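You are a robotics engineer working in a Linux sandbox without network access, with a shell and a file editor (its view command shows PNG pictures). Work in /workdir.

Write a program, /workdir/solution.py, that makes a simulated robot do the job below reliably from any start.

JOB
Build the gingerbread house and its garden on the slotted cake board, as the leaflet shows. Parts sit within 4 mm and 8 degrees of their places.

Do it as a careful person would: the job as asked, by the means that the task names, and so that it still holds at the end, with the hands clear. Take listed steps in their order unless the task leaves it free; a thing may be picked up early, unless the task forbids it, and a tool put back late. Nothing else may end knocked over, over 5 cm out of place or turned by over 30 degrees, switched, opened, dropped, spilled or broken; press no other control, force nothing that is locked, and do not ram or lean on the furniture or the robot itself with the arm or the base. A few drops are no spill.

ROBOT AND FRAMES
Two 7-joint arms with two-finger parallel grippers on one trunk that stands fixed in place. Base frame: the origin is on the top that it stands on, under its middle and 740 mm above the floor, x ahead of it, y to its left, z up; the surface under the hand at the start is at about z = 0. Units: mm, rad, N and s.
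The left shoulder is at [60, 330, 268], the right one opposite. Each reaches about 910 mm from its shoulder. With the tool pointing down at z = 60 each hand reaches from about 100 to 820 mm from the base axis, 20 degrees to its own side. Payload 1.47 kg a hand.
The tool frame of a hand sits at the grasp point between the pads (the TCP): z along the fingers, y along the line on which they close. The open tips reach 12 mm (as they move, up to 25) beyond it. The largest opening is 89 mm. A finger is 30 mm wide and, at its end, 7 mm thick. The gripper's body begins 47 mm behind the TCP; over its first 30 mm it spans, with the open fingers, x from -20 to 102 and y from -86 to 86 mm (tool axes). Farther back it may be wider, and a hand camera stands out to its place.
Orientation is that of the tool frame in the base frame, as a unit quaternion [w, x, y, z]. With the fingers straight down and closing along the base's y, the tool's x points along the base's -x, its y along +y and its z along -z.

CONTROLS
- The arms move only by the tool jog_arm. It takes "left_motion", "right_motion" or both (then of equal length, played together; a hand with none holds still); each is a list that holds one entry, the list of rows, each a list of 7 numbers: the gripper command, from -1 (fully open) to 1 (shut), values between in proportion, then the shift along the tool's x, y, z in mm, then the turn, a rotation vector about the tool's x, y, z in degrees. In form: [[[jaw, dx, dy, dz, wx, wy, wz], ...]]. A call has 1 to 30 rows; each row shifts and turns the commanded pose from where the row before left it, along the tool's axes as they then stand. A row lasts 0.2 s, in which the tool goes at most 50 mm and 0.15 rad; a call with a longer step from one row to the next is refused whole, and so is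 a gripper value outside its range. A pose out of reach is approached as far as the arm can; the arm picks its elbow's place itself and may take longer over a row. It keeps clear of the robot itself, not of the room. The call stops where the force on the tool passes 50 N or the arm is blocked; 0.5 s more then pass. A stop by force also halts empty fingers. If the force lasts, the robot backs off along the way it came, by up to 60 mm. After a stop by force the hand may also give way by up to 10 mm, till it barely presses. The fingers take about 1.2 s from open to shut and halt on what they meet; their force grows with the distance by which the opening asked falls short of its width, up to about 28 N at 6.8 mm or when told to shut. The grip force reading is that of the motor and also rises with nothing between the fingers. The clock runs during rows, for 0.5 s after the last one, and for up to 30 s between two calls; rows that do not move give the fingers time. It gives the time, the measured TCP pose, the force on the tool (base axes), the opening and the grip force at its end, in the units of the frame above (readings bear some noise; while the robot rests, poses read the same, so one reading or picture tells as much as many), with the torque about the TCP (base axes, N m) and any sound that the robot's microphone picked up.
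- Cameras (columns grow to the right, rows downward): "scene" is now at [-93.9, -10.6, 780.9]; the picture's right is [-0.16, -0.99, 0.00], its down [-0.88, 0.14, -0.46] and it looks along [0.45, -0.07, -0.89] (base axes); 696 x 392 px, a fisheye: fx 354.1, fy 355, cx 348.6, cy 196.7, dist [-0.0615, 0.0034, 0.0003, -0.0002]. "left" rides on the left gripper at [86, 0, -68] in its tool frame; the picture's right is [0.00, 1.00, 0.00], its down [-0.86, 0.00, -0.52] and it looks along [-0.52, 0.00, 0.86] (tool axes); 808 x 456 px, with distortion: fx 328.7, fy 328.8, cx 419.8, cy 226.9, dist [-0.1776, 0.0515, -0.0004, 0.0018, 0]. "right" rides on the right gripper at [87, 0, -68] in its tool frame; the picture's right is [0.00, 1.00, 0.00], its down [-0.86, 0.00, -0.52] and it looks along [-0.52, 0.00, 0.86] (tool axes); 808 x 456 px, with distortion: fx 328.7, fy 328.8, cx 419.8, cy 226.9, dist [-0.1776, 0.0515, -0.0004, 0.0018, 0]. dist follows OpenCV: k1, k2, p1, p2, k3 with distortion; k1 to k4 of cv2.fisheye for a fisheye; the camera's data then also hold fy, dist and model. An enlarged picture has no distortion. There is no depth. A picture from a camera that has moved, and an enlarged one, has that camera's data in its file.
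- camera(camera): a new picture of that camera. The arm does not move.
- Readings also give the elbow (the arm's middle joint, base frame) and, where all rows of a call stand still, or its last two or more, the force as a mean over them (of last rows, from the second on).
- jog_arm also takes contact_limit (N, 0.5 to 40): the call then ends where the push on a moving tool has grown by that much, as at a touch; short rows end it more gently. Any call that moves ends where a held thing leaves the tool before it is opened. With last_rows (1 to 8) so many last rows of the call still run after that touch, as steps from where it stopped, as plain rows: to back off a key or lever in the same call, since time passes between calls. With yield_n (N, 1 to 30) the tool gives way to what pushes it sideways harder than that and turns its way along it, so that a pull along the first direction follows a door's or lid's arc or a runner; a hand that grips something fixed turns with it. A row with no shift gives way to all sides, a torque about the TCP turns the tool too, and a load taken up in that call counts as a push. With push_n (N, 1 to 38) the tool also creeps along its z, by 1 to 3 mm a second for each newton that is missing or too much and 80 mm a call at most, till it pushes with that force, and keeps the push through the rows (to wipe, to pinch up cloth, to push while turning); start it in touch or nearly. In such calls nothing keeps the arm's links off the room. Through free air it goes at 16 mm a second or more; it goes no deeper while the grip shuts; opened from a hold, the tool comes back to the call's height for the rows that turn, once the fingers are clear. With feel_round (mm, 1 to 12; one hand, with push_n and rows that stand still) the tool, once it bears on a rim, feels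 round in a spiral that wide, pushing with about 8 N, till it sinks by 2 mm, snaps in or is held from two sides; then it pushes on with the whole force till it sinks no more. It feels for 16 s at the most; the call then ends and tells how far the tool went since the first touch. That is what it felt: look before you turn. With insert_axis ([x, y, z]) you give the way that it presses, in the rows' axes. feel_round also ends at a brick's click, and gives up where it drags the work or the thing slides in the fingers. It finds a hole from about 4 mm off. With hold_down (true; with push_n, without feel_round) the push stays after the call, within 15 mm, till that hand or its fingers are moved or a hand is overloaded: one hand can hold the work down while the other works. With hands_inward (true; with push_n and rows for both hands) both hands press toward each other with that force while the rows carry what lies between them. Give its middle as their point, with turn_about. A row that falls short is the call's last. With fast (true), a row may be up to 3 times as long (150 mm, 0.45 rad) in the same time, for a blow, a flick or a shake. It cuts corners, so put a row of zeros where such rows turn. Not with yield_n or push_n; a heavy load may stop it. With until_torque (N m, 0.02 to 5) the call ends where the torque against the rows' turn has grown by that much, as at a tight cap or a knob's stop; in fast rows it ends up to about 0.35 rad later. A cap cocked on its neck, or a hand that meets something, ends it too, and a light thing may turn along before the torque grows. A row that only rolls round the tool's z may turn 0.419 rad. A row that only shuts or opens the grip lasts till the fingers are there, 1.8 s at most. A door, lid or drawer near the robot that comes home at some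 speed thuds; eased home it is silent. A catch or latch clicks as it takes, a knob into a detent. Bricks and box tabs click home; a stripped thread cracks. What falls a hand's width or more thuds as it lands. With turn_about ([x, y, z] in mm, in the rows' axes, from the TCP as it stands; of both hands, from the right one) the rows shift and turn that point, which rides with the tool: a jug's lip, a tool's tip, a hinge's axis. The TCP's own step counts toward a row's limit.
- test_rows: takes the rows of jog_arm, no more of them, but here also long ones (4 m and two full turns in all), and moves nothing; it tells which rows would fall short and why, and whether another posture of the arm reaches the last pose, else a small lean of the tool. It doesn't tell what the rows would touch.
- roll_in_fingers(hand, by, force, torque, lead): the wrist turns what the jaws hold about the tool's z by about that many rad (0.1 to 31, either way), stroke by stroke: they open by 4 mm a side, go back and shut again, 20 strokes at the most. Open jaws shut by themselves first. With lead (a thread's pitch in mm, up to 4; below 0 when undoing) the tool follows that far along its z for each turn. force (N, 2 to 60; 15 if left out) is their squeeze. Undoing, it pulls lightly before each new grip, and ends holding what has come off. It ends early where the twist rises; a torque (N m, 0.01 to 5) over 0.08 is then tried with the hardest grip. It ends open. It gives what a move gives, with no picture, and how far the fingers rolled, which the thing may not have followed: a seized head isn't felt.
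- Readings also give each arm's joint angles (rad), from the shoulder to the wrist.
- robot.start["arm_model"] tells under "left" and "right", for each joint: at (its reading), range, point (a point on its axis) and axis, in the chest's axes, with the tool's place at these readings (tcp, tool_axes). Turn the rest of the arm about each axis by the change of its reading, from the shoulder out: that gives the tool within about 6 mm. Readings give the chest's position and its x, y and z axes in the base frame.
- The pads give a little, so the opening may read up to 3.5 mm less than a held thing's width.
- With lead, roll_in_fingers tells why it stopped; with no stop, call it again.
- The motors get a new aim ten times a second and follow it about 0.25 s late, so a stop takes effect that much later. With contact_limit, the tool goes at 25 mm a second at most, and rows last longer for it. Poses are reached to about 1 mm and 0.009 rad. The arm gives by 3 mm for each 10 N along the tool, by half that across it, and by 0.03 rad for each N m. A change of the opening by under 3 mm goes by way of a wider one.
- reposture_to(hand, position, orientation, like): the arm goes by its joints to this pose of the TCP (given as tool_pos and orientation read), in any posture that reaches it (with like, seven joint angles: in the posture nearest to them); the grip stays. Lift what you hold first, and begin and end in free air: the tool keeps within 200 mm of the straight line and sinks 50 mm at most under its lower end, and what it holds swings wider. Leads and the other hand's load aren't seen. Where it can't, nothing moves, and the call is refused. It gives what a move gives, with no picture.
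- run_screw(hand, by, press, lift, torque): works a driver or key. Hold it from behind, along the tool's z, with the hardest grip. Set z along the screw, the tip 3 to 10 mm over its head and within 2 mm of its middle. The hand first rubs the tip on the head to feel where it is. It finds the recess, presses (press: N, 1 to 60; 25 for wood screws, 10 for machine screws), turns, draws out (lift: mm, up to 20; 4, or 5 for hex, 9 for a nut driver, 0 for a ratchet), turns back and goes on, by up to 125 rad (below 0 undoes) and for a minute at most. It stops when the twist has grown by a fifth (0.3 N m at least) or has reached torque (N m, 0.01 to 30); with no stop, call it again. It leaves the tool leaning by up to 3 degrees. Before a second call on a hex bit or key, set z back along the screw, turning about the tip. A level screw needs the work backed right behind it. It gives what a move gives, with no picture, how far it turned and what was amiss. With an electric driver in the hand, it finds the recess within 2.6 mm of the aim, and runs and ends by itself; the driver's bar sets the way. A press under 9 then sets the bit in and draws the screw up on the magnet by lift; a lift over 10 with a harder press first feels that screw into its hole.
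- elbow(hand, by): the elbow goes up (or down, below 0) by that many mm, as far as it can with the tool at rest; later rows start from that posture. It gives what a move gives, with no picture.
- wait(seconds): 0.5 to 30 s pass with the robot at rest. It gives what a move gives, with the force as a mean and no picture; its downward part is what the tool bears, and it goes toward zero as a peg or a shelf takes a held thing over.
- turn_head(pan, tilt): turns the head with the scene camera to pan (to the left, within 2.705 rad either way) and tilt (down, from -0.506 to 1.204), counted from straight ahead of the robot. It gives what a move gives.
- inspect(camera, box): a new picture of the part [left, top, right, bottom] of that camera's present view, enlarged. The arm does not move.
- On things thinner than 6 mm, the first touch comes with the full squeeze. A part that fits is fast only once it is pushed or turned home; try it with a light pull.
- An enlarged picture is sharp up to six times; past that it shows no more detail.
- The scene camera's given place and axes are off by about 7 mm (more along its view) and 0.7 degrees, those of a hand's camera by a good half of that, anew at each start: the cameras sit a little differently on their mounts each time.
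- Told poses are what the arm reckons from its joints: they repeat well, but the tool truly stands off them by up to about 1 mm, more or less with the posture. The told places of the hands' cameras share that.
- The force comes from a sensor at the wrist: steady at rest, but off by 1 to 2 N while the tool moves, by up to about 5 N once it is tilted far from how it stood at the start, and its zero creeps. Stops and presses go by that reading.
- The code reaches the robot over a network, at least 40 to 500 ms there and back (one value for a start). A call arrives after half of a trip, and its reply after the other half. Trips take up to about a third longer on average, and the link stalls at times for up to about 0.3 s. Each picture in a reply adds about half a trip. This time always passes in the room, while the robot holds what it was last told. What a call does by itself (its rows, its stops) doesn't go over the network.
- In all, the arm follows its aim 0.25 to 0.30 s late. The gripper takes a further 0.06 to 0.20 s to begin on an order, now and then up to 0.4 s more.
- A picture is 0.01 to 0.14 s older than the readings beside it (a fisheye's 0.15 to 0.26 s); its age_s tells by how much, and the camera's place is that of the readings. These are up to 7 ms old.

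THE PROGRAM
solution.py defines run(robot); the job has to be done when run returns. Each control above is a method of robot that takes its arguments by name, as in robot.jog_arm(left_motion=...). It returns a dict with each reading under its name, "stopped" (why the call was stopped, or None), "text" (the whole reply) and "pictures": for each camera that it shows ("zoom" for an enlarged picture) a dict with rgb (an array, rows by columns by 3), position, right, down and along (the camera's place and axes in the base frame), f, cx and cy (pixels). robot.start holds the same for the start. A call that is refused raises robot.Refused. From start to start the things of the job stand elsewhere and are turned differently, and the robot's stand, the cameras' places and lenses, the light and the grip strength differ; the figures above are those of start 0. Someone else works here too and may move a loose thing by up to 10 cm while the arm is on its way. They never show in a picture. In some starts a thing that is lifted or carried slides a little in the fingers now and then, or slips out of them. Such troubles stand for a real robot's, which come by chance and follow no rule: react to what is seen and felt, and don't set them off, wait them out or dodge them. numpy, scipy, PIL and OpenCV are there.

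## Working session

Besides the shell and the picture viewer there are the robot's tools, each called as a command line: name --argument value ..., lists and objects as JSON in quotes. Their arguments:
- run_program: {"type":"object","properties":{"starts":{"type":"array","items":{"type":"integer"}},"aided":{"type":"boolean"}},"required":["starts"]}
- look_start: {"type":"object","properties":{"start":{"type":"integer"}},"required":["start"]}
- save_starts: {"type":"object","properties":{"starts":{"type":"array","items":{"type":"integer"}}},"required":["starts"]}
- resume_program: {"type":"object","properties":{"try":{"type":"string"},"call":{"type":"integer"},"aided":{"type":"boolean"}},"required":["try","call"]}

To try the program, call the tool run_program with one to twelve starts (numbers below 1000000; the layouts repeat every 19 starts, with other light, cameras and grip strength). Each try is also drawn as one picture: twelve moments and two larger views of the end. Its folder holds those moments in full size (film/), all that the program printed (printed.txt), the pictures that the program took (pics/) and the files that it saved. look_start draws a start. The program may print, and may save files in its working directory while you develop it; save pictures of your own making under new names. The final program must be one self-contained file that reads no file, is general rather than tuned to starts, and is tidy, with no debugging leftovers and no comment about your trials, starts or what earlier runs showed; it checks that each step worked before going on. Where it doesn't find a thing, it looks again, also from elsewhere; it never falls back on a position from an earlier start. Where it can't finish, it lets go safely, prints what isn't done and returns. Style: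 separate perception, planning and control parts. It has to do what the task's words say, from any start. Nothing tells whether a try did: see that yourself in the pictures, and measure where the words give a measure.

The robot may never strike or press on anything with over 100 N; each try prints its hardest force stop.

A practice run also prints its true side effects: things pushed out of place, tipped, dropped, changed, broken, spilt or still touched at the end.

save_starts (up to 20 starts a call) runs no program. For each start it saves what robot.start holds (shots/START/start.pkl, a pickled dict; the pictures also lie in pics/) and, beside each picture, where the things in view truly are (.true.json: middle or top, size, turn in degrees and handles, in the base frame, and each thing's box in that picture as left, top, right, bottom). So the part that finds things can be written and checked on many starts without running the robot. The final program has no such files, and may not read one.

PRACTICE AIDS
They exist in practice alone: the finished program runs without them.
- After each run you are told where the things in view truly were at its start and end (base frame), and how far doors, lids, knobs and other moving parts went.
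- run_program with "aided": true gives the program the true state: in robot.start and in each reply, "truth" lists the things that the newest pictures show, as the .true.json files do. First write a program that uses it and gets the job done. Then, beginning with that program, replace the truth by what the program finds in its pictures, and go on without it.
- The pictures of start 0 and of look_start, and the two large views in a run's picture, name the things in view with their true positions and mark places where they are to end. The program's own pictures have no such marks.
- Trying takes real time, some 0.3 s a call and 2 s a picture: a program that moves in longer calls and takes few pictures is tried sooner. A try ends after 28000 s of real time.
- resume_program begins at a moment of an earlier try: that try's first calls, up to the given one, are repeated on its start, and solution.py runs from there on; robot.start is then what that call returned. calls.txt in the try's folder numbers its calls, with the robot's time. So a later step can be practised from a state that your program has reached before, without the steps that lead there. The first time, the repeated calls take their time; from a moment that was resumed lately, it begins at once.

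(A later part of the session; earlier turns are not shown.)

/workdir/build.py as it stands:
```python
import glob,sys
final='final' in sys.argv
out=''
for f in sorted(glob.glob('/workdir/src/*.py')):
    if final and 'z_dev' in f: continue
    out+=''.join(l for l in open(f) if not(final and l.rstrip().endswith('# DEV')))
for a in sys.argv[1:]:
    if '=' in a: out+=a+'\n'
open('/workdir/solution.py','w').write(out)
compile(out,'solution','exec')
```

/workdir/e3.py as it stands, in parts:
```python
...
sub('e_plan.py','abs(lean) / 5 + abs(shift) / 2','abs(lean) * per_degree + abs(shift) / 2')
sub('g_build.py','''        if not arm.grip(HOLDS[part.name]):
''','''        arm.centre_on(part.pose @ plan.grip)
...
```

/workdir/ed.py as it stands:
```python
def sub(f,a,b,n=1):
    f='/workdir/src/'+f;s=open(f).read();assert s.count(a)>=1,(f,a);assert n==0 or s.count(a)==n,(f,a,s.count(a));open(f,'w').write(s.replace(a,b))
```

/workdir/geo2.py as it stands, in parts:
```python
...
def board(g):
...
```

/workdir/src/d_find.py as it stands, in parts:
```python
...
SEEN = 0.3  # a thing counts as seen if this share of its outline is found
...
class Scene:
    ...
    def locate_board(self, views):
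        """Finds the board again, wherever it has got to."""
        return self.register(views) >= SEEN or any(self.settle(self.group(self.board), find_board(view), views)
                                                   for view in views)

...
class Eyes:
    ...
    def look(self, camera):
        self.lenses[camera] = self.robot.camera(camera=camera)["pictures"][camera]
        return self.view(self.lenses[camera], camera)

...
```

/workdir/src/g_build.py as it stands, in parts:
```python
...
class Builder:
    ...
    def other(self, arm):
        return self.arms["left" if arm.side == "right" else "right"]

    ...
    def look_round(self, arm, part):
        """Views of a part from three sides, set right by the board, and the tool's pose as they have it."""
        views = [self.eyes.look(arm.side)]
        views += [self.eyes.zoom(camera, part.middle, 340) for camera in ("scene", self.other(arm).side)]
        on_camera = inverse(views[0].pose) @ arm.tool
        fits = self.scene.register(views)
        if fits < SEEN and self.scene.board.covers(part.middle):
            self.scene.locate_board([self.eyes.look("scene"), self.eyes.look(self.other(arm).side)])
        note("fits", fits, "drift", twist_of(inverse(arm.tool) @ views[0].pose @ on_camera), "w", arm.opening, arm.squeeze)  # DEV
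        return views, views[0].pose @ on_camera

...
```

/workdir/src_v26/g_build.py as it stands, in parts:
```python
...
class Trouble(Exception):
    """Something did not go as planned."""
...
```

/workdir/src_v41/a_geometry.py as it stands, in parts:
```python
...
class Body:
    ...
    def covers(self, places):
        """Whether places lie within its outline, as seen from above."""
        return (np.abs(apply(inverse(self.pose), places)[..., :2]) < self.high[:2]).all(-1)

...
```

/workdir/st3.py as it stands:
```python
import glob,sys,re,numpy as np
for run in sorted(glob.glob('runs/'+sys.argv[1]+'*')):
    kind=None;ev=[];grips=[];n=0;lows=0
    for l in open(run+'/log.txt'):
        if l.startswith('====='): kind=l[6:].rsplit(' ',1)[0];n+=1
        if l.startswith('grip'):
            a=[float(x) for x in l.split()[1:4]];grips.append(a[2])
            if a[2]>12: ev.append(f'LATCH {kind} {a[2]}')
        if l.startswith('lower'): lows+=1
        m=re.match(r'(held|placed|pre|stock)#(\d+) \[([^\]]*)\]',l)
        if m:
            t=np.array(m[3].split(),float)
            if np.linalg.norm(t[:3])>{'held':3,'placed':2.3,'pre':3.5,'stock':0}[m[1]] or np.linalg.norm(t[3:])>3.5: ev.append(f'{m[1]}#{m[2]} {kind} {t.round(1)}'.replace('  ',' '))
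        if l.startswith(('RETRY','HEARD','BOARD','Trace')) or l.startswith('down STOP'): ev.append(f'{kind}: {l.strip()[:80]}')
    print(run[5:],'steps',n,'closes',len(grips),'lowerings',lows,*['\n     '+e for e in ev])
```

```bash
cd /workdir && cat runs/041*/log.txt runs/033*/log.txt | awk '/^fits/{print $2}' | sort -n | head -20 | tr '\n' ' '; python3 - <<'EOF'
from ed import sub
sub('g_build.py','''        if fits < SEEN and self.scene.board.covers(part.middle):
            self.scene.locate_board([self.eyes.look("scene"), self.eyes.look(self.other(arm).side)])
''','''        if fits < SEEN and self.scene.board.covers(part.middle):
            if not self.scene.locate_board([self.eyes.look("scene"), self.eyes.look(self.other(arm).side)]):
                raise Trouble("the board is not where it was")
''')
EOF
python3 build.py
```

```text
0.39 0.40 0.42 0.42 0.42 0.43 0.43 0.44 0.44 0.45 0.45 0.45 0.46 0.46 0.46 0.46 0.46 0.47 0.47 0.47 
```

run_program --starts '[239,240,241,242,243,244,245,246,257,269]' --aided true

```text
start 239: the program ran to its end; ended at 752 s after 586 calls; force stops 0; side effects: none; picture: runs/043_start239/film.png
truly, at the start (base frame, mm): slotted cake board middle [538.0, 1.0, 12.0], turned 89.0 degrees; gingerbread door gable middle [470.0, -286.0, 56.0], turned 91.0 degrees; gingerbread window gable middle [425.0, -287.0, 56.0], turned 91.0 degrees; gingerbread side wall middle [516.0, -341.0, 34.0], turned 91.0 degrees; gingerbread roof panel middle [617.0, -339.0, 15.0], turned 91.0 degrees; gingerbread tree foot middle [485.0, 255.0, 35.0], turned 90.0 degrees; gingerbread tree top middle [440.0, 255.0, 43.0], turned 90.0 degrees; gingerbread fence middle [530.0, 251.0, 23.0], turned 90.0 degrees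; gingerbread side wall middle [514.0, -229.0, 34.0], turned 91.0 degrees; gingerbread roof panel middle [615.0, -227.0, 15.0], turned 91.0 degrees; gingerbread tree foot middle [485.0, 355.0, 35.0], turned 90.0 degrees; gingerbread tree top middle [440.0, 355.0, 43.0], turned 90.0 degrees; gingerbread fence middle [530.0, 359.0, 23.0], turned 90.0 degrees; gingerbread door middle [575.0, 255.0, 28.0], turned 90.0 degrees; gingerbread heart middle [575.0, 355.0, 27.0], turned 90.0 degrees; peppermint stick middle [623.0, 305.0, 17.0], turned 0.0 degrees
truly, at the end (base frame, mm): slotted cake board middle [538.0, 1.0, 12.0], turned 89.0 degrees; gingerbread door gable middle [535.0, 0.0, 64.0], turned 89.0 degrees; gingerbread window gable middle [442.0, 2.0, 64.0], turned 89.0 degrees; gingerbread roof panel middle [488.0, -39.0, 101.0], turned 89.0 degrees; gingerbread tree foot middle [522.0, -107.0, 43.0], turned 89.0 degrees; gingerbread tree top middle [522.0, -107.0, 63.0], turned 179.0 degrees; gingerbread fence middle [633.0, -94.0, 31.0], turned 89.0 degrees; gingerbread side wall middle [488.0, -50.0, 42.0], turned -1.0 degrees; gingerbread roof panel middle [490.0, 41.0, 101.0], turned 89.0 degrees; gingerbread tree foot middle [560.0, 109.0, 43.0], turned -91.0 degrees; gingerbread tree top middle [560.0, 108.0, 63.0], turned -2.0 degrees; gingerbread fence middle [636.0, 94.0, 31.0], turned -91.0 degrees; gingerbread door middle [565.0, 26.0, 36.0], turned -156.0 degrees; gingerbread heart middle [580.0, -70.0, 35.0], turned -91.0 degrees; peppermint stick middle [488.0, 1.0, 126.0], turned 89.0 degrees; red gumdrop middle [601.0, -26.0, 22.0], turned 3.0 degrees
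The house and its garden are built.

start 240: the program ran to its end; ended at 903 s after 694 calls; force stops 0; side effects: none; picture: runs/043_start240/film.png
truly, at the start (base frame, mm): slotted cake board middle [551.0, 72.0, 12.0], turned 88.0 degrees; gingerbread door gable middle [487.0, -221.0, 56.0], turned 90.0 degrees; gingerbread window gable middle [442.0, -221.0, 56.0], turned 90.0 degrees; gingerbread side wall middle [532.0, -277.0, 34.0], turned 90.0 degrees; gingerbread roof panel middle [633.0, -278.0, 15.0], turned 90.0 degrees; gingerbread tree foot middle [485.0, 305.0, 35.0], turned 90.0 degrees; gingerbread tree top middle [440.0, 305.0, 43.0], turned 90.0 degrees; gingerbread fence middle [530.0, 301.0, 23.0], turned 90.0 degrees; gingerbread side wall middle [532.0, -165.0, 34.0], turned 90.0 degrees; gingerbread roof panel middle [633.0, -166.0, 15.0], turned 90.0 degrees; gingerbread tree foot middle [485.0, 405.0, 35.0], turned 90.0 degrees; gingerbread tree top middle [440.0, 405.0, 43.0], turned 90.0 degrees; gingerbread fence middle [530.0, 409.0, 23.0], turned 90.0 degrees; gingerbread door middle [575.0, 305.0, 28.0], turned 90.0 degrees; gingerbread heart middle [575.0, 405.0, 27.0], turned 90.0 degrees; peppermint stick middle [623.0, 355.0, 17.0], turned 0.0 degrees
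truly, at the end (base frame, mm): slotted cake board middle [551.0, 72.0, 12.0], turned 88.0 degrees; gingerbread door gable middle [548.0, 72.0, 64.0], turned 88.0 degrees; gingerbread window gable middle [455.0, 76.0, 64.0], turned 88.0 degrees; gingerbread roof panel middle [502.0, 34.0, 101.0], turned 88.0 degrees; gingerbread tree foot middle [532.0, -35.0, 43.0], turned 88.0 degrees; gingerbread tree top middle [533.0, -35.0, 63.0], turned 178.0 degrees; gingerbread fence middle [644.0, -25.0, 31.0], turned 88.0 degrees; gingerbread side wall middle [499.0, 23.0, 42.0], turned -2.0 degrees; gingerbread roof panel middle [501.0, 114.0, 101.0], turned 88.0 degrees; gingerbread tree foot middle [576.0, 179.0, 43.0], turned -92.0 degrees; gingerbread tree top middle [576.0, 180.0, 63.0], turned -3.0 degrees; gingerbread fence middle [651.0, 163.0, 31.0], turned -92.0 degrees; gingerbread door middle [578.0, 96.0, 36.0], turned -157.0 degrees; gingerbread heart middle [591.0, 0.0, 35.0], turned -92.0 degrees; peppermint stick middle [501.0, 74.0, 126.0], turned 88.0 degrees; red gumdrop middle [613.0, 44.0, 22.0], turned -140.0 degrees
RETRY it is not where it was
RETRY it did not come along
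The house and its garden are built.

start 241: the program ran to its end; ended at 868 s after 649 calls; force stops 0; side effects: none; picture: runs/043_start241/film.png
truly, at the start (base frame, mm): slotted cake board middle [493.0, 10.0, 12.0], turned 87.0 degrees; gingerbread door gable middle [430.0, -274.0, 56.0], turned 89.0 degrees; gingerbread window gable middle [385.0, -274.0, 56.0], turned 89.0 degrees; gingerbread side wall middle [474.0, -331.0, 34.0], turned 89.0 degrees; gingerbread roof panel middle [575.0, -332.0, 15.0], turned 89.0 degrees; gingerbread tree foot middle [443.0, 246.0, 35.0], turned 90.0 degrees; gingerbread tree top middle [398.0, 246.0, 43.0], turned 90.0 degrees; gingerbread fence middle [488.0, 241.0, 23.0], turned 90.0 degrees; gingerbread side wall middle [476.0, -219.0, 34.0], turned 89.0 degrees; gingerbread roof panel middle [577.0, -220.0, 15.0], turned 89.0 degrees; gingerbread tree foot middle [443.0, 346.0, 35.0], turned 90.0 degrees; gingerbread tree top middle [398.0, 346.0, 43.0], turned 90.0 degrees; gingerbread fence middle [488.0, 349.0, 23.0], turned 90.0 degrees; gingerbread door middle [533.0, 245.0, 28.0], turned 90.0 degrees; gingerbread heart middle [533.0, 345.0, 27.0], turned 90.0 degrees; peppermint stick middle [581.0, 295.0, 17.0], turned 0.0 degrees
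truly, at the end (base frame, mm): slotted cake board middle [493.0, 10.0, 12.0], turned 87.0 degrees; gingerbread door gable middle [490.0, 11.0, 64.0], turned 88.0 degrees; gingerbread window gable middle [397.0, 15.0, 64.0], turned 88.0 degrees; gingerbread roof panel middle [442.0, -27.0, 101.0], turned 88.0 degrees; gingerbread tree foot middle [474.0, -97.0, 43.0], turned 87.0 degrees; gingerbread tree top middle [474.0, -97.0, 63.0], turned 178.0 degrees; gingerbread fence middle [585.0, -88.0, 31.0], turned 87.0 degrees; gingerbread side wall middle [442.0, -39.0, 42.0], turned -2.0 degrees; gingerbread roof panel middle [445.0, 52.0, 101.0], turned 88.0 degrees; gingerbread tree foot middle [518.0, 117.0, 43.0], turned -93.0 degrees; gingerbread tree top middle [518.0, 117.0, 63.0], turned -3.0 degrees; gingerbread fence middle [593.0, 100.0, 31.0], turned -93.0 degrees; gingerbread door middle [521.0, 34.0, 36.0], turned -158.0 degrees; gingerbread heart middle [533.0, -62.0, 35.0], turned -93.0 degrees; peppermint stick middle [444.0, 13.0, 126.0], turned 87.0 degrees; red gumdrop middle [555.0, -18.0, 22.0], turned 53.0 degrees
The house and its garden are built.

start 242: the program ran to its end; ended at 766 s after 618 calls; force stops 0; side effects: none; picture: runs/043_start242/film.png
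truly, at the start (base frame, mm): slotted cake board middle [568.0, -52.0, 12.0], turned 90.0 degrees; gingerbread door gable middle [485.0, -335.0, 56.0], turned 90.0 degrees; gingerbread window gable middle [440.0, -335.0, 56.0], turned 90.0 degrees; gingerbread side wall middle [530.0, -391.0, 34.0], turned 90.0 degrees; gingerbread roof panel middle [631.0, -391.0, 15.0], turned 90.0 degrees; gingerbread tree foot middle [485.0, 205.0, 35.0], turned 90.0 degrees; gingerbread tree top middle [440.0, 205.0, 43.0], turned 90.0 degrees; gingerbread fence middle [530.0, 201.0, 23.0], turned 90.0 degrees; gingerbread side wall middle [530.0, -279.0, 34.0], turned 90.0 degrees; gingerbread roof panel middle [631.0, -279.0, 15.0], turned 90.0 degrees; gingerbread tree foot middle [485.0, 305.0, 35.0], turned 90.0 degrees; gingerbread tree top middle [440.0, 305.0, 43.0], turned 90.0 degrees; gingerbread fence middle [530.0, 309.0, 23.0], turned 90.0 degrees; gingerbread door middle [575.0, 205.0, 28.0], turned 90.0 degrees; gingerbread heart middle [575.0, 305.0, 27.0], turned 90.0 degrees; peppermint stick middle [623.0, 255.0, 17.0], turned 1.0 degrees
truly, at the end (base frame, mm): slotted cake board middle [568.0, -52.0, 12.0], turned 90.0 degrees; gingerbread door gable middle [565.0, -52.0, 64.0], turned -90.0 degrees; gingerbread window gable middle [472.0, -52.0, 64.0], turned -90.0 degrees; gingerbread roof panel middle [519.0, -92.0, 101.0], turned 90.0 degrees; gingerbread tree foot middle [553.0, -160.0, 43.0], turned 90.0 degrees; gingerbread tree top middle [553.0, -159.0, 63.0], turned -180.0 degrees; gingerbread fence middle [664.0, -146.0, 31.0], turned -90.0 degrees; gingerbread side wall middle [519.0, -104.0, 42.0], turned 0.0 degrees; gingerbread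 roof panel middle [518.0, -12.0, 101.0], turned 90.0 degrees; gingerbread tree foot middle [589.0, 56.0, 43.0], turned 90.0 degrees; gingerbread tree top middle [589.0, 56.0, 63.0], turned 179.0 degrees; gingerbread fence middle [665.0, 42.0, 31.0], turned 90.0 degrees; gingerbread door middle [595.0, -27.0, 36.0], turned -155.0 degrees; gingerbread heart middle [611.0, -122.0, 35.0], turned 90.0 degrees; peppermint stick middle [519.0, -52.0, 126.0], turned 90.0 degrees; red gumdrop middle [631.0, -78.0, 22.0], turned -6.0 degrees
RETRY it is not where it was
The house and its garden are built.

start 243: the program ran to its end; ended at 849 s after 603 calls; force stops 0; side effects: none; picture: runs/043_start243/film.png
truly, at the start (base frame, mm): slotted cake board middle [508.0, 12.0, 12.0], turned 86.0 degrees; gingerbread door gable middle [417.0, -275.0, 56.0], turned 87.0 degrees; gingerbread window gable middle [372.0, -272.0, 56.0], turned 87.0 degrees; gingerbread side wall middle [459.0, -333.0, 34.0], turned 87.0 degrees; gingerbread roof panel middle [560.0, -337.0, 15.0], turned 87.0 degrees; gingerbread tree foot middle [435.0, 255.0, 35.0], turned 90.0 degrees; gingerbread tree top middle [390.0, 255.0, 43.0], turned 90.0 degrees; gingerbread fence middle [480.0, 251.0, 23.0], turned 90.0 degrees; gingerbread side wall middle [464.0, -221.0, 34.0], turned 87.0 degrees; gingerbread roof panel middle [565.0, -226.0, 15.0], turned 87.0 degrees; gingerbread tree foot middle [435.0, 355.0, 35.0], turned 90.0 degrees; gingerbread tree top middle [390.0, 355.0, 43.0], turned 90.0 degrees; gingerbread fence middle [480.0, 359.0, 23.0], turned 90.0 degrees; gingerbread door middle [525.0, 255.0, 28.0], turned 90.0 degrees; gingerbread heart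 middle [525.0, 355.0, 27.0], turned 90.0 degrees; peppermint stick middle [573.0, 305.0, 17.0], turned 180.0 degrees
truly, at the end (base frame, mm): slotted cake board middle [508.0, 12.0, 12.0], turned 86.0 degrees; gingerbread door gable middle [505.0, 13.0, 65.0], turned 86.0 degrees; gingerbread window gable middle [411.0, 19.0, 64.0], turned 86.0 degrees; gingerbread roof panel middle [455.0, -24.0, 101.0], turned 86.0 degrees; gingerbread tree foot middle [485.0, -94.0, 43.0], turned 86.0 degrees; gingerbread tree top middle [485.0, -94.0, 63.0], turned 177.0 degrees; gingerbread fence middle [597.0, -88.0, 31.0], turned 86.0 degrees; gingerbread side wall middle [455.0, -36.0, 42.0], turned -4.0 degrees; gingerbread roof panel middle [461.0, 55.0, 101.0], turned 86.0 degrees; gingerbread tree foot middle [535.0, 118.0, 43.0], turned -94.0 degrees; gingerbread tree top middle [536.0, 118.0, 63.0], turned -5.0 degrees; gingerbread fence middle [610.0, 99.0, 31.0], turned -94.0 degrees; gingerbread door middle [535.0, 35.0, 36.0], turned -159.0 degrees; gingerbread heart middle [545.0, -61.0, 35.0], turned -94.0 degrees; peppermint stick middle [458.0, 16.0, 126.0], turned -94.0 degrees; red gumdrop middle [569.0, -18.0, 22.0], turned 93.0 degrees
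The house and its garden are built.

start 244: the program ran to its end; ended at 809 s after 623 calls; force stops 0; side effects: none; picture: runs/043_start244/film.png
truly, at the start (base frame, mm): slotted cake board middle [514.0, 16.0, 12.0], turned 95.0 degrees; gingerbread door gable middle [431.0, -273.0, 56.0], turned 91.0 degrees; gingerbread window gable middle [386.0, -274.0, 56.0], turned 91.0 degrees; gingerbread side wall middle [477.0, -328.0, 34.0], turned 91.0 degrees; gingerbread roof panel middle [578.0, -327.0, 15.0], turned 91.0 degrees; gingerbread tree foot middle [435.0, 255.0, 35.0], turned 90.0 degrees; gingerbread tree top middle [390.0, 255.0, 43.0], turned 90.0 degrees; gingerbread fence middle [480.0, 251.0, 23.0], turned 90.0 degrees; gingerbread side wall middle [475.0, -216.0, 34.0], turned 91.0 degrees; gingerbread roof panel middle [576.0, -215.0, 15.0], turned 91.0 degrees; gingerbread tree foot middle [435.0, 355.0, 35.0], turned 90.0 degrees; gingerbread tree top middle [390.0, 355.0, 43.0], turned 90.0 degrees; gingerbread fence middle [480.0, 359.0, 23.0], turned 90.0 degrees; gingerbread door middle [525.0, 255.0, 28.0], turned 90.0 degrees; gingerbread heart middle [525.0, 355.0, 27.0], turned 90.0 degrees; peppermint stick middle [573.0, 305.0, 17.0], turned 1.0 degrees
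truly, at the end (base frame, mm): slotted cake board middle [514.0, 16.0, 12.0], turned 95.0 degrees; gingerbread door gable middle [511.0, 16.0, 64.0], turned 94.0 degrees; gingerbread window gable middle [418.0, 9.0, 64.0], turned 95.0 degrees; gingerbread roof panel middle [467.0, -27.0, 101.0], turned 94.0 degrees; gingerbread tree foot middle [508.0, -92.0, 43.0], turned 95.0 degrees; gingerbread tree top middle [508.0, -92.0, 63.0], turned -175.0 degrees; gingerbread fence middle [617.0, -69.0, 31.0], turned 95.0 degrees; gingerbread side wall middle [469.0, -39.0, 42.0], turned 5.0 degrees; gingerbread roof panel middle [460.0, 52.0, 101.0], turned 94.0 degrees; gingerbread tree foot middle [526.0, 126.0, 43.0], turned -86.0 degrees; gingerbread tree top middle [526.0, 126.0, 63.0], turned 4.0 degrees; gingerbread fence middle [603.0, 118.0, 31.0], turned -85.0 degrees; gingerbread door middle [538.0, 43.0, 36.0], turned -150.0 degrees; gingerbread heart middle [563.0, -50.0, 35.0], turned -86.0 degrees; peppermint stick middle [465.0, 12.0, 126.0], turned 94.0 degrees; red gumdrop middle [579.0, -4.0, 22.0], turned 7.0 degrees
The house and its garden are built.

start 245: the program ran to its end; ended at 1059 s after 737 calls; force stops 0; side effects: none; picture: runs/043_start245/film.png
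truly, at the start (base frame, mm): slotted cake board middle [455.0, -77.0, 12.0], turned 92.0 degrees; gingerbread door gable middle [379.0, -358.0, 56.0], turned 90.0 degrees; gingerbread window gable middle [334.0, -358.0, 56.0], turned 90.0 degrees; gingerbread side wall middle [424.0, -414.0, 34.0], turned 90.0 degrees; gingerbread roof panel middle [525.0, -414.0, 15.0], turned 90.0 degrees; gingerbread tree foot middle [385.0, 155.0, 35.0], turned 90.0 degrees; gingerbread tree top middle [340.0, 155.0, 43.0], turned 90.0 degrees; gingerbread fence middle [430.0, 151.0, 23.0], turned 90.0 degrees; gingerbread side wall middle [424.0, -302.0, 34.0], turned 90.0 degrees; gingerbread roof panel middle [525.0, -302.0, 15.0], turned 90.0 degrees; gingerbread tree foot middle [385.0, 255.0, 35.0], turned 90.0 degrees; gingerbread tree top middle [340.0, 255.0, 43.0], turned 90.0 degrees; gingerbread fence middle [430.0, 259.0, 23.0], turned 90.0 degrees; gingerbread door middle [475.0, 155.0, 28.0], turned 90.0 degrees; gingerbread heart middle [475.0, 255.0, 27.0], turned 90.0 degrees; peppermint stick middle [523.0, 205.0, 17.0], turned 1.0 degrees
truly, at the end (base frame, mm): slotted cake board middle [455.0, -77.0, 12.0], turned 92.0 degrees; gingerbread door gable middle [452.0, -77.0, 64.0], turned -88.0 degrees; gingerbread window gable middle [359.0, -81.0, 64.0], turned -88.0 degrees; gingerbread roof panel middle [407.0, -119.0, 101.0], turned 92.0 degrees; gingerbread tree foot middle [445.0, -186.0, 43.0], turned 92.0 degrees; gingerbread tree top middle [445.0, -186.0, 63.0], turned -177.0 degrees; gingerbread fence middle [555.0, -167.0, 31.0], turned 92.0 degrees; gingerbread side wall middle [407.0, -131.0, 42.0], turned 2.0 degrees; gingerbread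 roof panel middle [404.0, -39.0, 101.0], turned 92.0 degrees; gingerbread tree foot middle [471.0, 31.0, 43.0], turned 92.0 degrees; gingerbread tree top middle [471.0, 31.0, 63.0], turned -178.0 degrees; gingerbread fence middle [547.0, 21.0, 31.0], turned 93.0 degrees; gingerbread door middle [480.0, -51.0, 36.0], turned -153.0 degrees; gingerbread heart middle [501.0, -145.0, 35.0], turned 92.0 degrees; peppermint stick middle [405.0, -79.0, 126.0], turned -88.0 degrees; red gumdrop middle [519.0, -100.0, 22.0], turned 163.0 degrees
RETRY the left arm did not get through (None)
RETRY the left arm did not get through (None)
RETRY the left arm did not get through (None)
RETRY the fingers met something
RETRY it slipped out
The house and its garden are built.

start 246: the program ran to its end; ended at 930 s after 632 calls; force stops 0; side effects: none; picture: runs/043_start246/film.png
truly, at the start (base frame, mm): slotted cake board middle [532.0, -32.0, 12.0], turned 90.0 degrees; gingerbread door gable middle [427.0, -348.0, 56.0], turned 93.0 degrees; gingerbread window gable middle [382.0, -350.0, 56.0], turned 93.0 degrees; gingerbread side wall middle [475.0, -401.0, 34.0], turned 93.0 degrees; gingerbread roof panel middle [575.0, -396.0, 15.0], turned 93.0 degrees; gingerbread tree foot middle [442.0, 201.0, 35.0], turned 90.0 degrees; gingerbread tree top middle [397.0, 201.0, 43.0], turned 90.0 degrees; gingerbread fence middle [487.0, 197.0, 23.0], turned 90.0 degrees; gingerbread side wall middle [468.0, -289.0, 34.0], turned 93.0 degrees; gingerbread roof panel middle [569.0, -284.0, 15.0], turned 93.0 degrees; gingerbread tree foot middle [442.0, 301.0, 35.0], turned 90.0 degrees; gingerbread tree top middle [397.0, 301.0, 43.0], turned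 90.0 degrees; gingerbread fence middle [487.0, 305.0, 23.0], turned 90.0 degrees; gingerbread door middle [532.0, 200.0, 28.0], turned 90.0 degrees; gingerbread heart middle [532.0, 300.0, 27.0], turned 90.0 degrees; peppermint stick middle [580.0, 250.0, 17.0], turned 0.0 degrees
truly, at the end (base frame, mm): slotted cake board middle [532.0, -32.0, 12.0], turned 90.0 degrees; gingerbread door gable middle [529.0, -32.0, 64.0], turned -90.0 degrees; gingerbread window gable middle [436.0, -33.0, 64.0], turned -89.0 degrees; gingerbread roof panel middle [483.0, -72.0, 101.0], turned 90.0 degrees; gingerbread tree foot middle [518.0, -140.0, 43.0], turned 91.0 degrees; gingerbread tree top middle [519.0, -140.0, 63.0], turned -179.0 degrees; gingerbread fence middle [629.0, -125.0, 31.0], turned 90.0 degrees; gingerbread side wall middle [483.0, -84.0, 42.0], turned 1.0 degrees; gingerbread roof panel middle [481.0, 7.0, 101.0], turned 90.0 degrees; gingerbread tree foot middle [552.0, 76.0, 43.0], turned 90.0 degrees; gingerbread tree top middle [552.0, 76.0, 63.0], turned 180.0 degrees; gingerbread fence middle [627.0, 63.0, 31.0], turned 90.0 degrees; gingerbread door middle [558.0, -7.0, 36.0], turned -155.0 degrees; gingerbread heart middle [576.0, -101.0, 35.0], turned 91.0 degrees; peppermint stick middle [482.0, -32.0, 126.0], turned 90.0 degrees; red gumdrop middle [596.0, -57.0, 22.0], turned -33.0 degrees
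RETRY it slipped out
The house and its garden are built.

start 257: the program ran to its end; ended at 740 s after 606 calls; force stops 0; side effects: none; picture: runs/043_start257/film.png
truly, at the start (base frame, mm): slotted cake board middle [580.0, -25.0, 12.0], turned 91.0 degrees; gingerbread door gable middle [481.0, -304.0, 56.0], turned 90.0 degrees; gingerbread window gable middle [436.0, -304.0, 56.0], turned 90.0 degrees; gingerbread side wall middle [526.0, -360.0, 34.0], turned 90.0 degrees; gingerbread roof panel middle [627.0, -359.0, 15.0], turned 90.0 degrees; gingerbread tree foot middle [485.0, 205.0, 35.0], turned 90.0 degrees; gingerbread tree top middle [440.0, 205.0, 43.0], turned 90.0 degrees; gingerbread fence middle [530.0, 201.0, 23.0], turned 90.0 degrees; gingerbread side wall middle [526.0, -248.0, 34.0], turned 90.0 degrees; gingerbread roof panel middle [627.0, -247.0, 15.0], turned 90.0 degrees; gingerbread tree foot middle [485.0, 305.0, 35.0], turned 90.0 degrees; gingerbread tree top middle [440.0, 305.0, 43.0], turned 90.0 degrees; gingerbread fence middle [530.0, 309.0, 23.0], turned 90.0 degrees; gingerbread door middle [575.0, 205.0, 28.0], turned 90.0 degrees; gingerbread heart middle [575.0, 305.0, 27.0], turned 90.0 degrees; peppermint stick middle [623.0, 255.0, 17.0], turned 0.0 degrees
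truly, at the end (base frame, mm): slotted cake board middle [579.0, -25.0, 12.0], turned 91.0 degrees; gingerbread door gable middle [576.0, -25.0, 64.0], turned 91.0 degrees; gingerbread window gable middle [483.0, -27.0, 64.0], turned 91.0 degrees; gingerbread roof panel middle [531.0, -66.0, 101.0], turned 91.0 degrees; gingerbread tree foot middle [567.0, -133.0, 43.0], turned 91.0 degrees; gingerbread tree top middle [567.0, -133.0, 63.0], turned -179.0 degrees; gingerbread fence middle [678.0, -116.0, 31.0], turned 91.0 degrees; gingerbread side wall middle [531.0, -77.0, 42.0], turned 1.0 degrees; gingerbread roof panel middle [528.0, 14.0, 101.0], turned 91.0 degrees; gingerbread tree foot middle [597.0, 84.0, 43.0], turned 90.0 degrees; gingerbread tree top middle [597.0, 83.0, 63.0], turned 180.0 degrees; gingerbread fence middle [673.0, 72.0, 31.0], turned 92.0 degrees; gingerbread door middle [605.0, 1.0, 36.0], turned -154.0 degrees; gingerbread heart middle [624.0, -93.0, 35.0], turned 91.0 degrees; peppermint stick middle [530.0, -26.0, 126.0], turned 91.0 degrees; red gumdrop middle [643.0, -50.0, 22.0], turned -18.0 degrees
The house and its garden are built.

start 269: the program ran to its end; ended at 938 s after 716 calls; force stops 0; side effects: none; picture: runs/043_start269/film.png
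truly, at the start (base frame, mm): slotted cake board middle [549.0, -7.0, 12.0], turned 91.0 degrees; gingerbread door gable middle [485.0, -285.0, 56.0], turned 90.0 degrees; gingerbread window gable middle [440.0, -285.0, 56.0], turned 90.0 degrees; gingerbread side wall middle [530.0, -341.0, 34.0], turned 90.0 degrees; gingerbread roof panel middle [631.0, -341.0, 15.0], turned 90.0 degrees; gingerbread tree foot middle [485.0, 255.0, 35.0], turned 90.0 degrees; gingerbread tree top middle [440.0, 255.0, 43.0], turned 90.0 degrees; gingerbread fence middle [530.0, 251.0, 23.0], turned 90.0 degrees; gingerbread side wall middle [530.0, -229.0, 34.0], turned 90.0 degrees; gingerbread roof panel middle [631.0, -229.0, 15.0], turned 90.0 degrees; gingerbread tree foot middle [485.0, 355.0, 35.0], turned 90.0 degrees; gingerbread tree top middle [440.0, 355.0, 43.0], turned 90.0 degrees; gingerbread fence middle [530.0, 359.0, 23.0], turned 90.0 degrees; gingerbread door middle [575.0, 255.0, 28.0], turned 90.0 degrees; gingerbread heart middle [575.0, 355.0, 27.0], turned 90.0 degrees; peppermint stick middle [623.0, 305.0, 17.0], turned 0.0 degrees
truly, at the end (base frame, mm): slotted cake board middle [549.0, -7.0, 12.0], turned 91.0 degrees; gingerbread door gable middle [546.0, -7.0, 64.0], turned 91.0 degrees; gingerbread window gable middle [452.0, -8.0, 64.0], turned 91.0 degrees; gingerbread roof panel middle [500.0, -47.0, 101.0], turned 91.0 degrees; gingerbread tree foot middle [536.0, -115.0, 43.0], turned 91.0 degrees; gingerbread tree top middle [536.0, -114.0, 63.0], turned -178.0 degrees; gingerbread fence middle [646.0, -99.0, 31.0], turned 91.0 degrees; gingerbread side wall middle [500.0, -59.0, 42.0], turned 1.0 degrees; gingerbread roof panel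 middle [498.0, 32.0, 101.0], turned 91.0 degrees; gingerbread tree foot middle [568.0, 102.0, 43.0], turned -89.0 degrees; gingerbread tree top middle [567.0, 102.0, 63.0], turned 0.0 degrees; gingerbread fence middle [644.0, 89.0, 31.0], turned -89.0 degrees; gingerbread door middle [575.0, 19.0, 36.0], turned -154.0 degrees; gingerbread heart middle [593.0, -76.0, 35.0], turned -89.0 degrees; peppermint stick middle [499.0, -7.0, 126.0], turned -89.0 degrees; red gumdrop middle [613.0, -31.0, 22.0], turned 3.0 degrees
The house and its garden are built.
```

```bash
cd /workdir; ls; ls runs | tail -30; python3 st3.py 043
```

```text
build.py
colours.pkl
dev.py
e1.py
e2.py
e3.py
ed.py
exp1.py
exp2.py
exp3.py
explib.py
geo1.py
geo10.py
geo11.py
geo2.py
geo3.py
geo4.py
geo5.py
geo6.py
geo7.py
geo8.py
geo9.py
grips.pkl
gum.pkl
o0.txt
o1.txt
pics
runs
shots
solution.py
src
src_v19
src_v26
src_v41
st.py
st2.py
st3.py
start0
t1.py
t10.py
t11.py
t12.py
t13.py
t14.py
t15.py
t16.py
t17.py
t18.py
t19.py
t2.py
t20.py
t21.py
t22.py
t23.py
t24.py
t25.py
t26.py
t27.py
t3.py
t4.py
t5.py
t6.py
t7.py
t8.py
t9.py
tools.py
v
x1.py
x2.py
033_start224
033_start225
034_start210
035_start210
036_start210
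037_start210
038_start224
039_start231
040_start231
041_start228
041_start229
041_start230
041_start232
041_start233
041_start234
041_start235
041_start236
041_start237
041_start250
042_start238
043_start239
043_start240
043_start241
043_start242
043_start243
043_start244
043_start245
043_start246
043_start257
043_start269
043_start239 steps 19 closes 58 lowerings 19 
     held#48 tree foot [ 1.8 0.8 -3.3 0.3 -0.6 -0.3] 
     held#49 tree foot [-1.3 -0.8 3.2 -0.2 0.7 -0.2] 
     held#83 green gumdrop [ 2.1 -0.9 -2. -0.1 -3.6 -0. ]
043_start240 steps 19 closes 72 lowerings 20 
     placed#40 roof panel [-2.3 -0.4 0.3 -0.2 0.2 -0.2] 
     red gumdrop: RETRY it is not where it was 
     red gumdrop: RETRY it did not come along 
     red gumdrop: BOARD SLID [-0.32 -3.19  0.    0.    0.    0.3 ] 
     red gumdrop: BOARD SLID [ 0.56  3.02  0.    0.    0.   -0.3 ]
043_start241 steps 19 closes 75 lowerings 19
043_start242 steps 19 closes 62 lowerings 19 
     held#14 side wall [ 3.2 0.9 -2.8 -0.1 -4.1 -0. ] 
     roof panel: RETRY it is not where it was 
     stock#39 roof panel [ -2.  -60.2  0.6  0.4  -3.6 -179.9] 
     held#83 red gumdrop [-1.4 0.1 0.6 0.  3.5 0. ] 
     held#93 yellow gumdrop [-2.2 0.4 0.6 0.1 5.6 0. ]
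043_start243 steps 19 closes 63 lowerings 19
043_start244 steps 19 closes 63 lowerings 19 
     held#24 heart [-2.6 0.8 1.3 0.2 3.7 -0.1] 
     held#84 green gumdrop [-1.5 0.1 1.1 0.  3.5 0. ]
043_start245 steps 19 closes 81 lowerings 20 
     heart: RETRY the left arm did not get through (None) 
     heart: RETRY the left arm did not get through (None) 
     heart: RETRY the left arm did not get through (None) 
     stock#24 heart [-86.6 -4.7 -7.2 -0.9  0.3  0.9] 
     heart: down STOPPED [ 0.11 -0.2  17.22] [-0.1  0.6  0.2] 
     heart: RETRY the fingers met something 
     stock#27 heart [ 0.3 0.3 -1.6 0.6 0.2 0.7] 
     roof panel: down STOPPED [-0.53  0.25 -0.29] [-0.3 -0.1  1.5] 
     roof panel: down STOPPED [ 0.57  0.32 -0.39] [-0.5  0.1  1.7] 
     tree top: RETRY it slipped out 
     stock#67 tree top [ 0.1 0.4 -0.8 0.2 -0.3 -0.6]
043_start246 steps 19 closes 65 lowerings 20 
     door gable: RETRY it slipped out 
     stock#10 door gable [-0.3 -0.2 1. -0.3 0.  0. ] 
     held#24 side wall [-0.3 -0.1 -8.2 0.  0.4 -0.1]
043_start257 steps 19 closes 60 lowerings 19 
     held#18 side wall [ 2.  1.7 -2. -0.6 -0.4 -0.6] 
     held#19 side wall [-3.4 -1.7 0.4 -0.3 3.8 -0.3] 
     held#28 door [ 2.5 -0.2 -1.6 -0. -0.8 -0.1] 
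     held#89 yellow gumdrop [-1.6 -0.4 0.5 0.  5.4 -0. ]
043_start269 steps 19 closes 80 lowerings 21 
     held#24 heart [-2.4 0.1 0.8 0.1 3.6 -0. ] 
     held#33 roof panel [ 0.7 -0.3 -2.9 1. -1.6 -0.4] 
     held#79 red gumdrop [-2.3 -0.3 1.1 -0.  4.2 -0. ] 
     held#89 yellow gumdrop [-1.2 0.1 0.2 0.  5.1 0. ] 
     held#104 purple gumdrop [-1.6 -0.  1.6 0.  3.5 -0. ]
```

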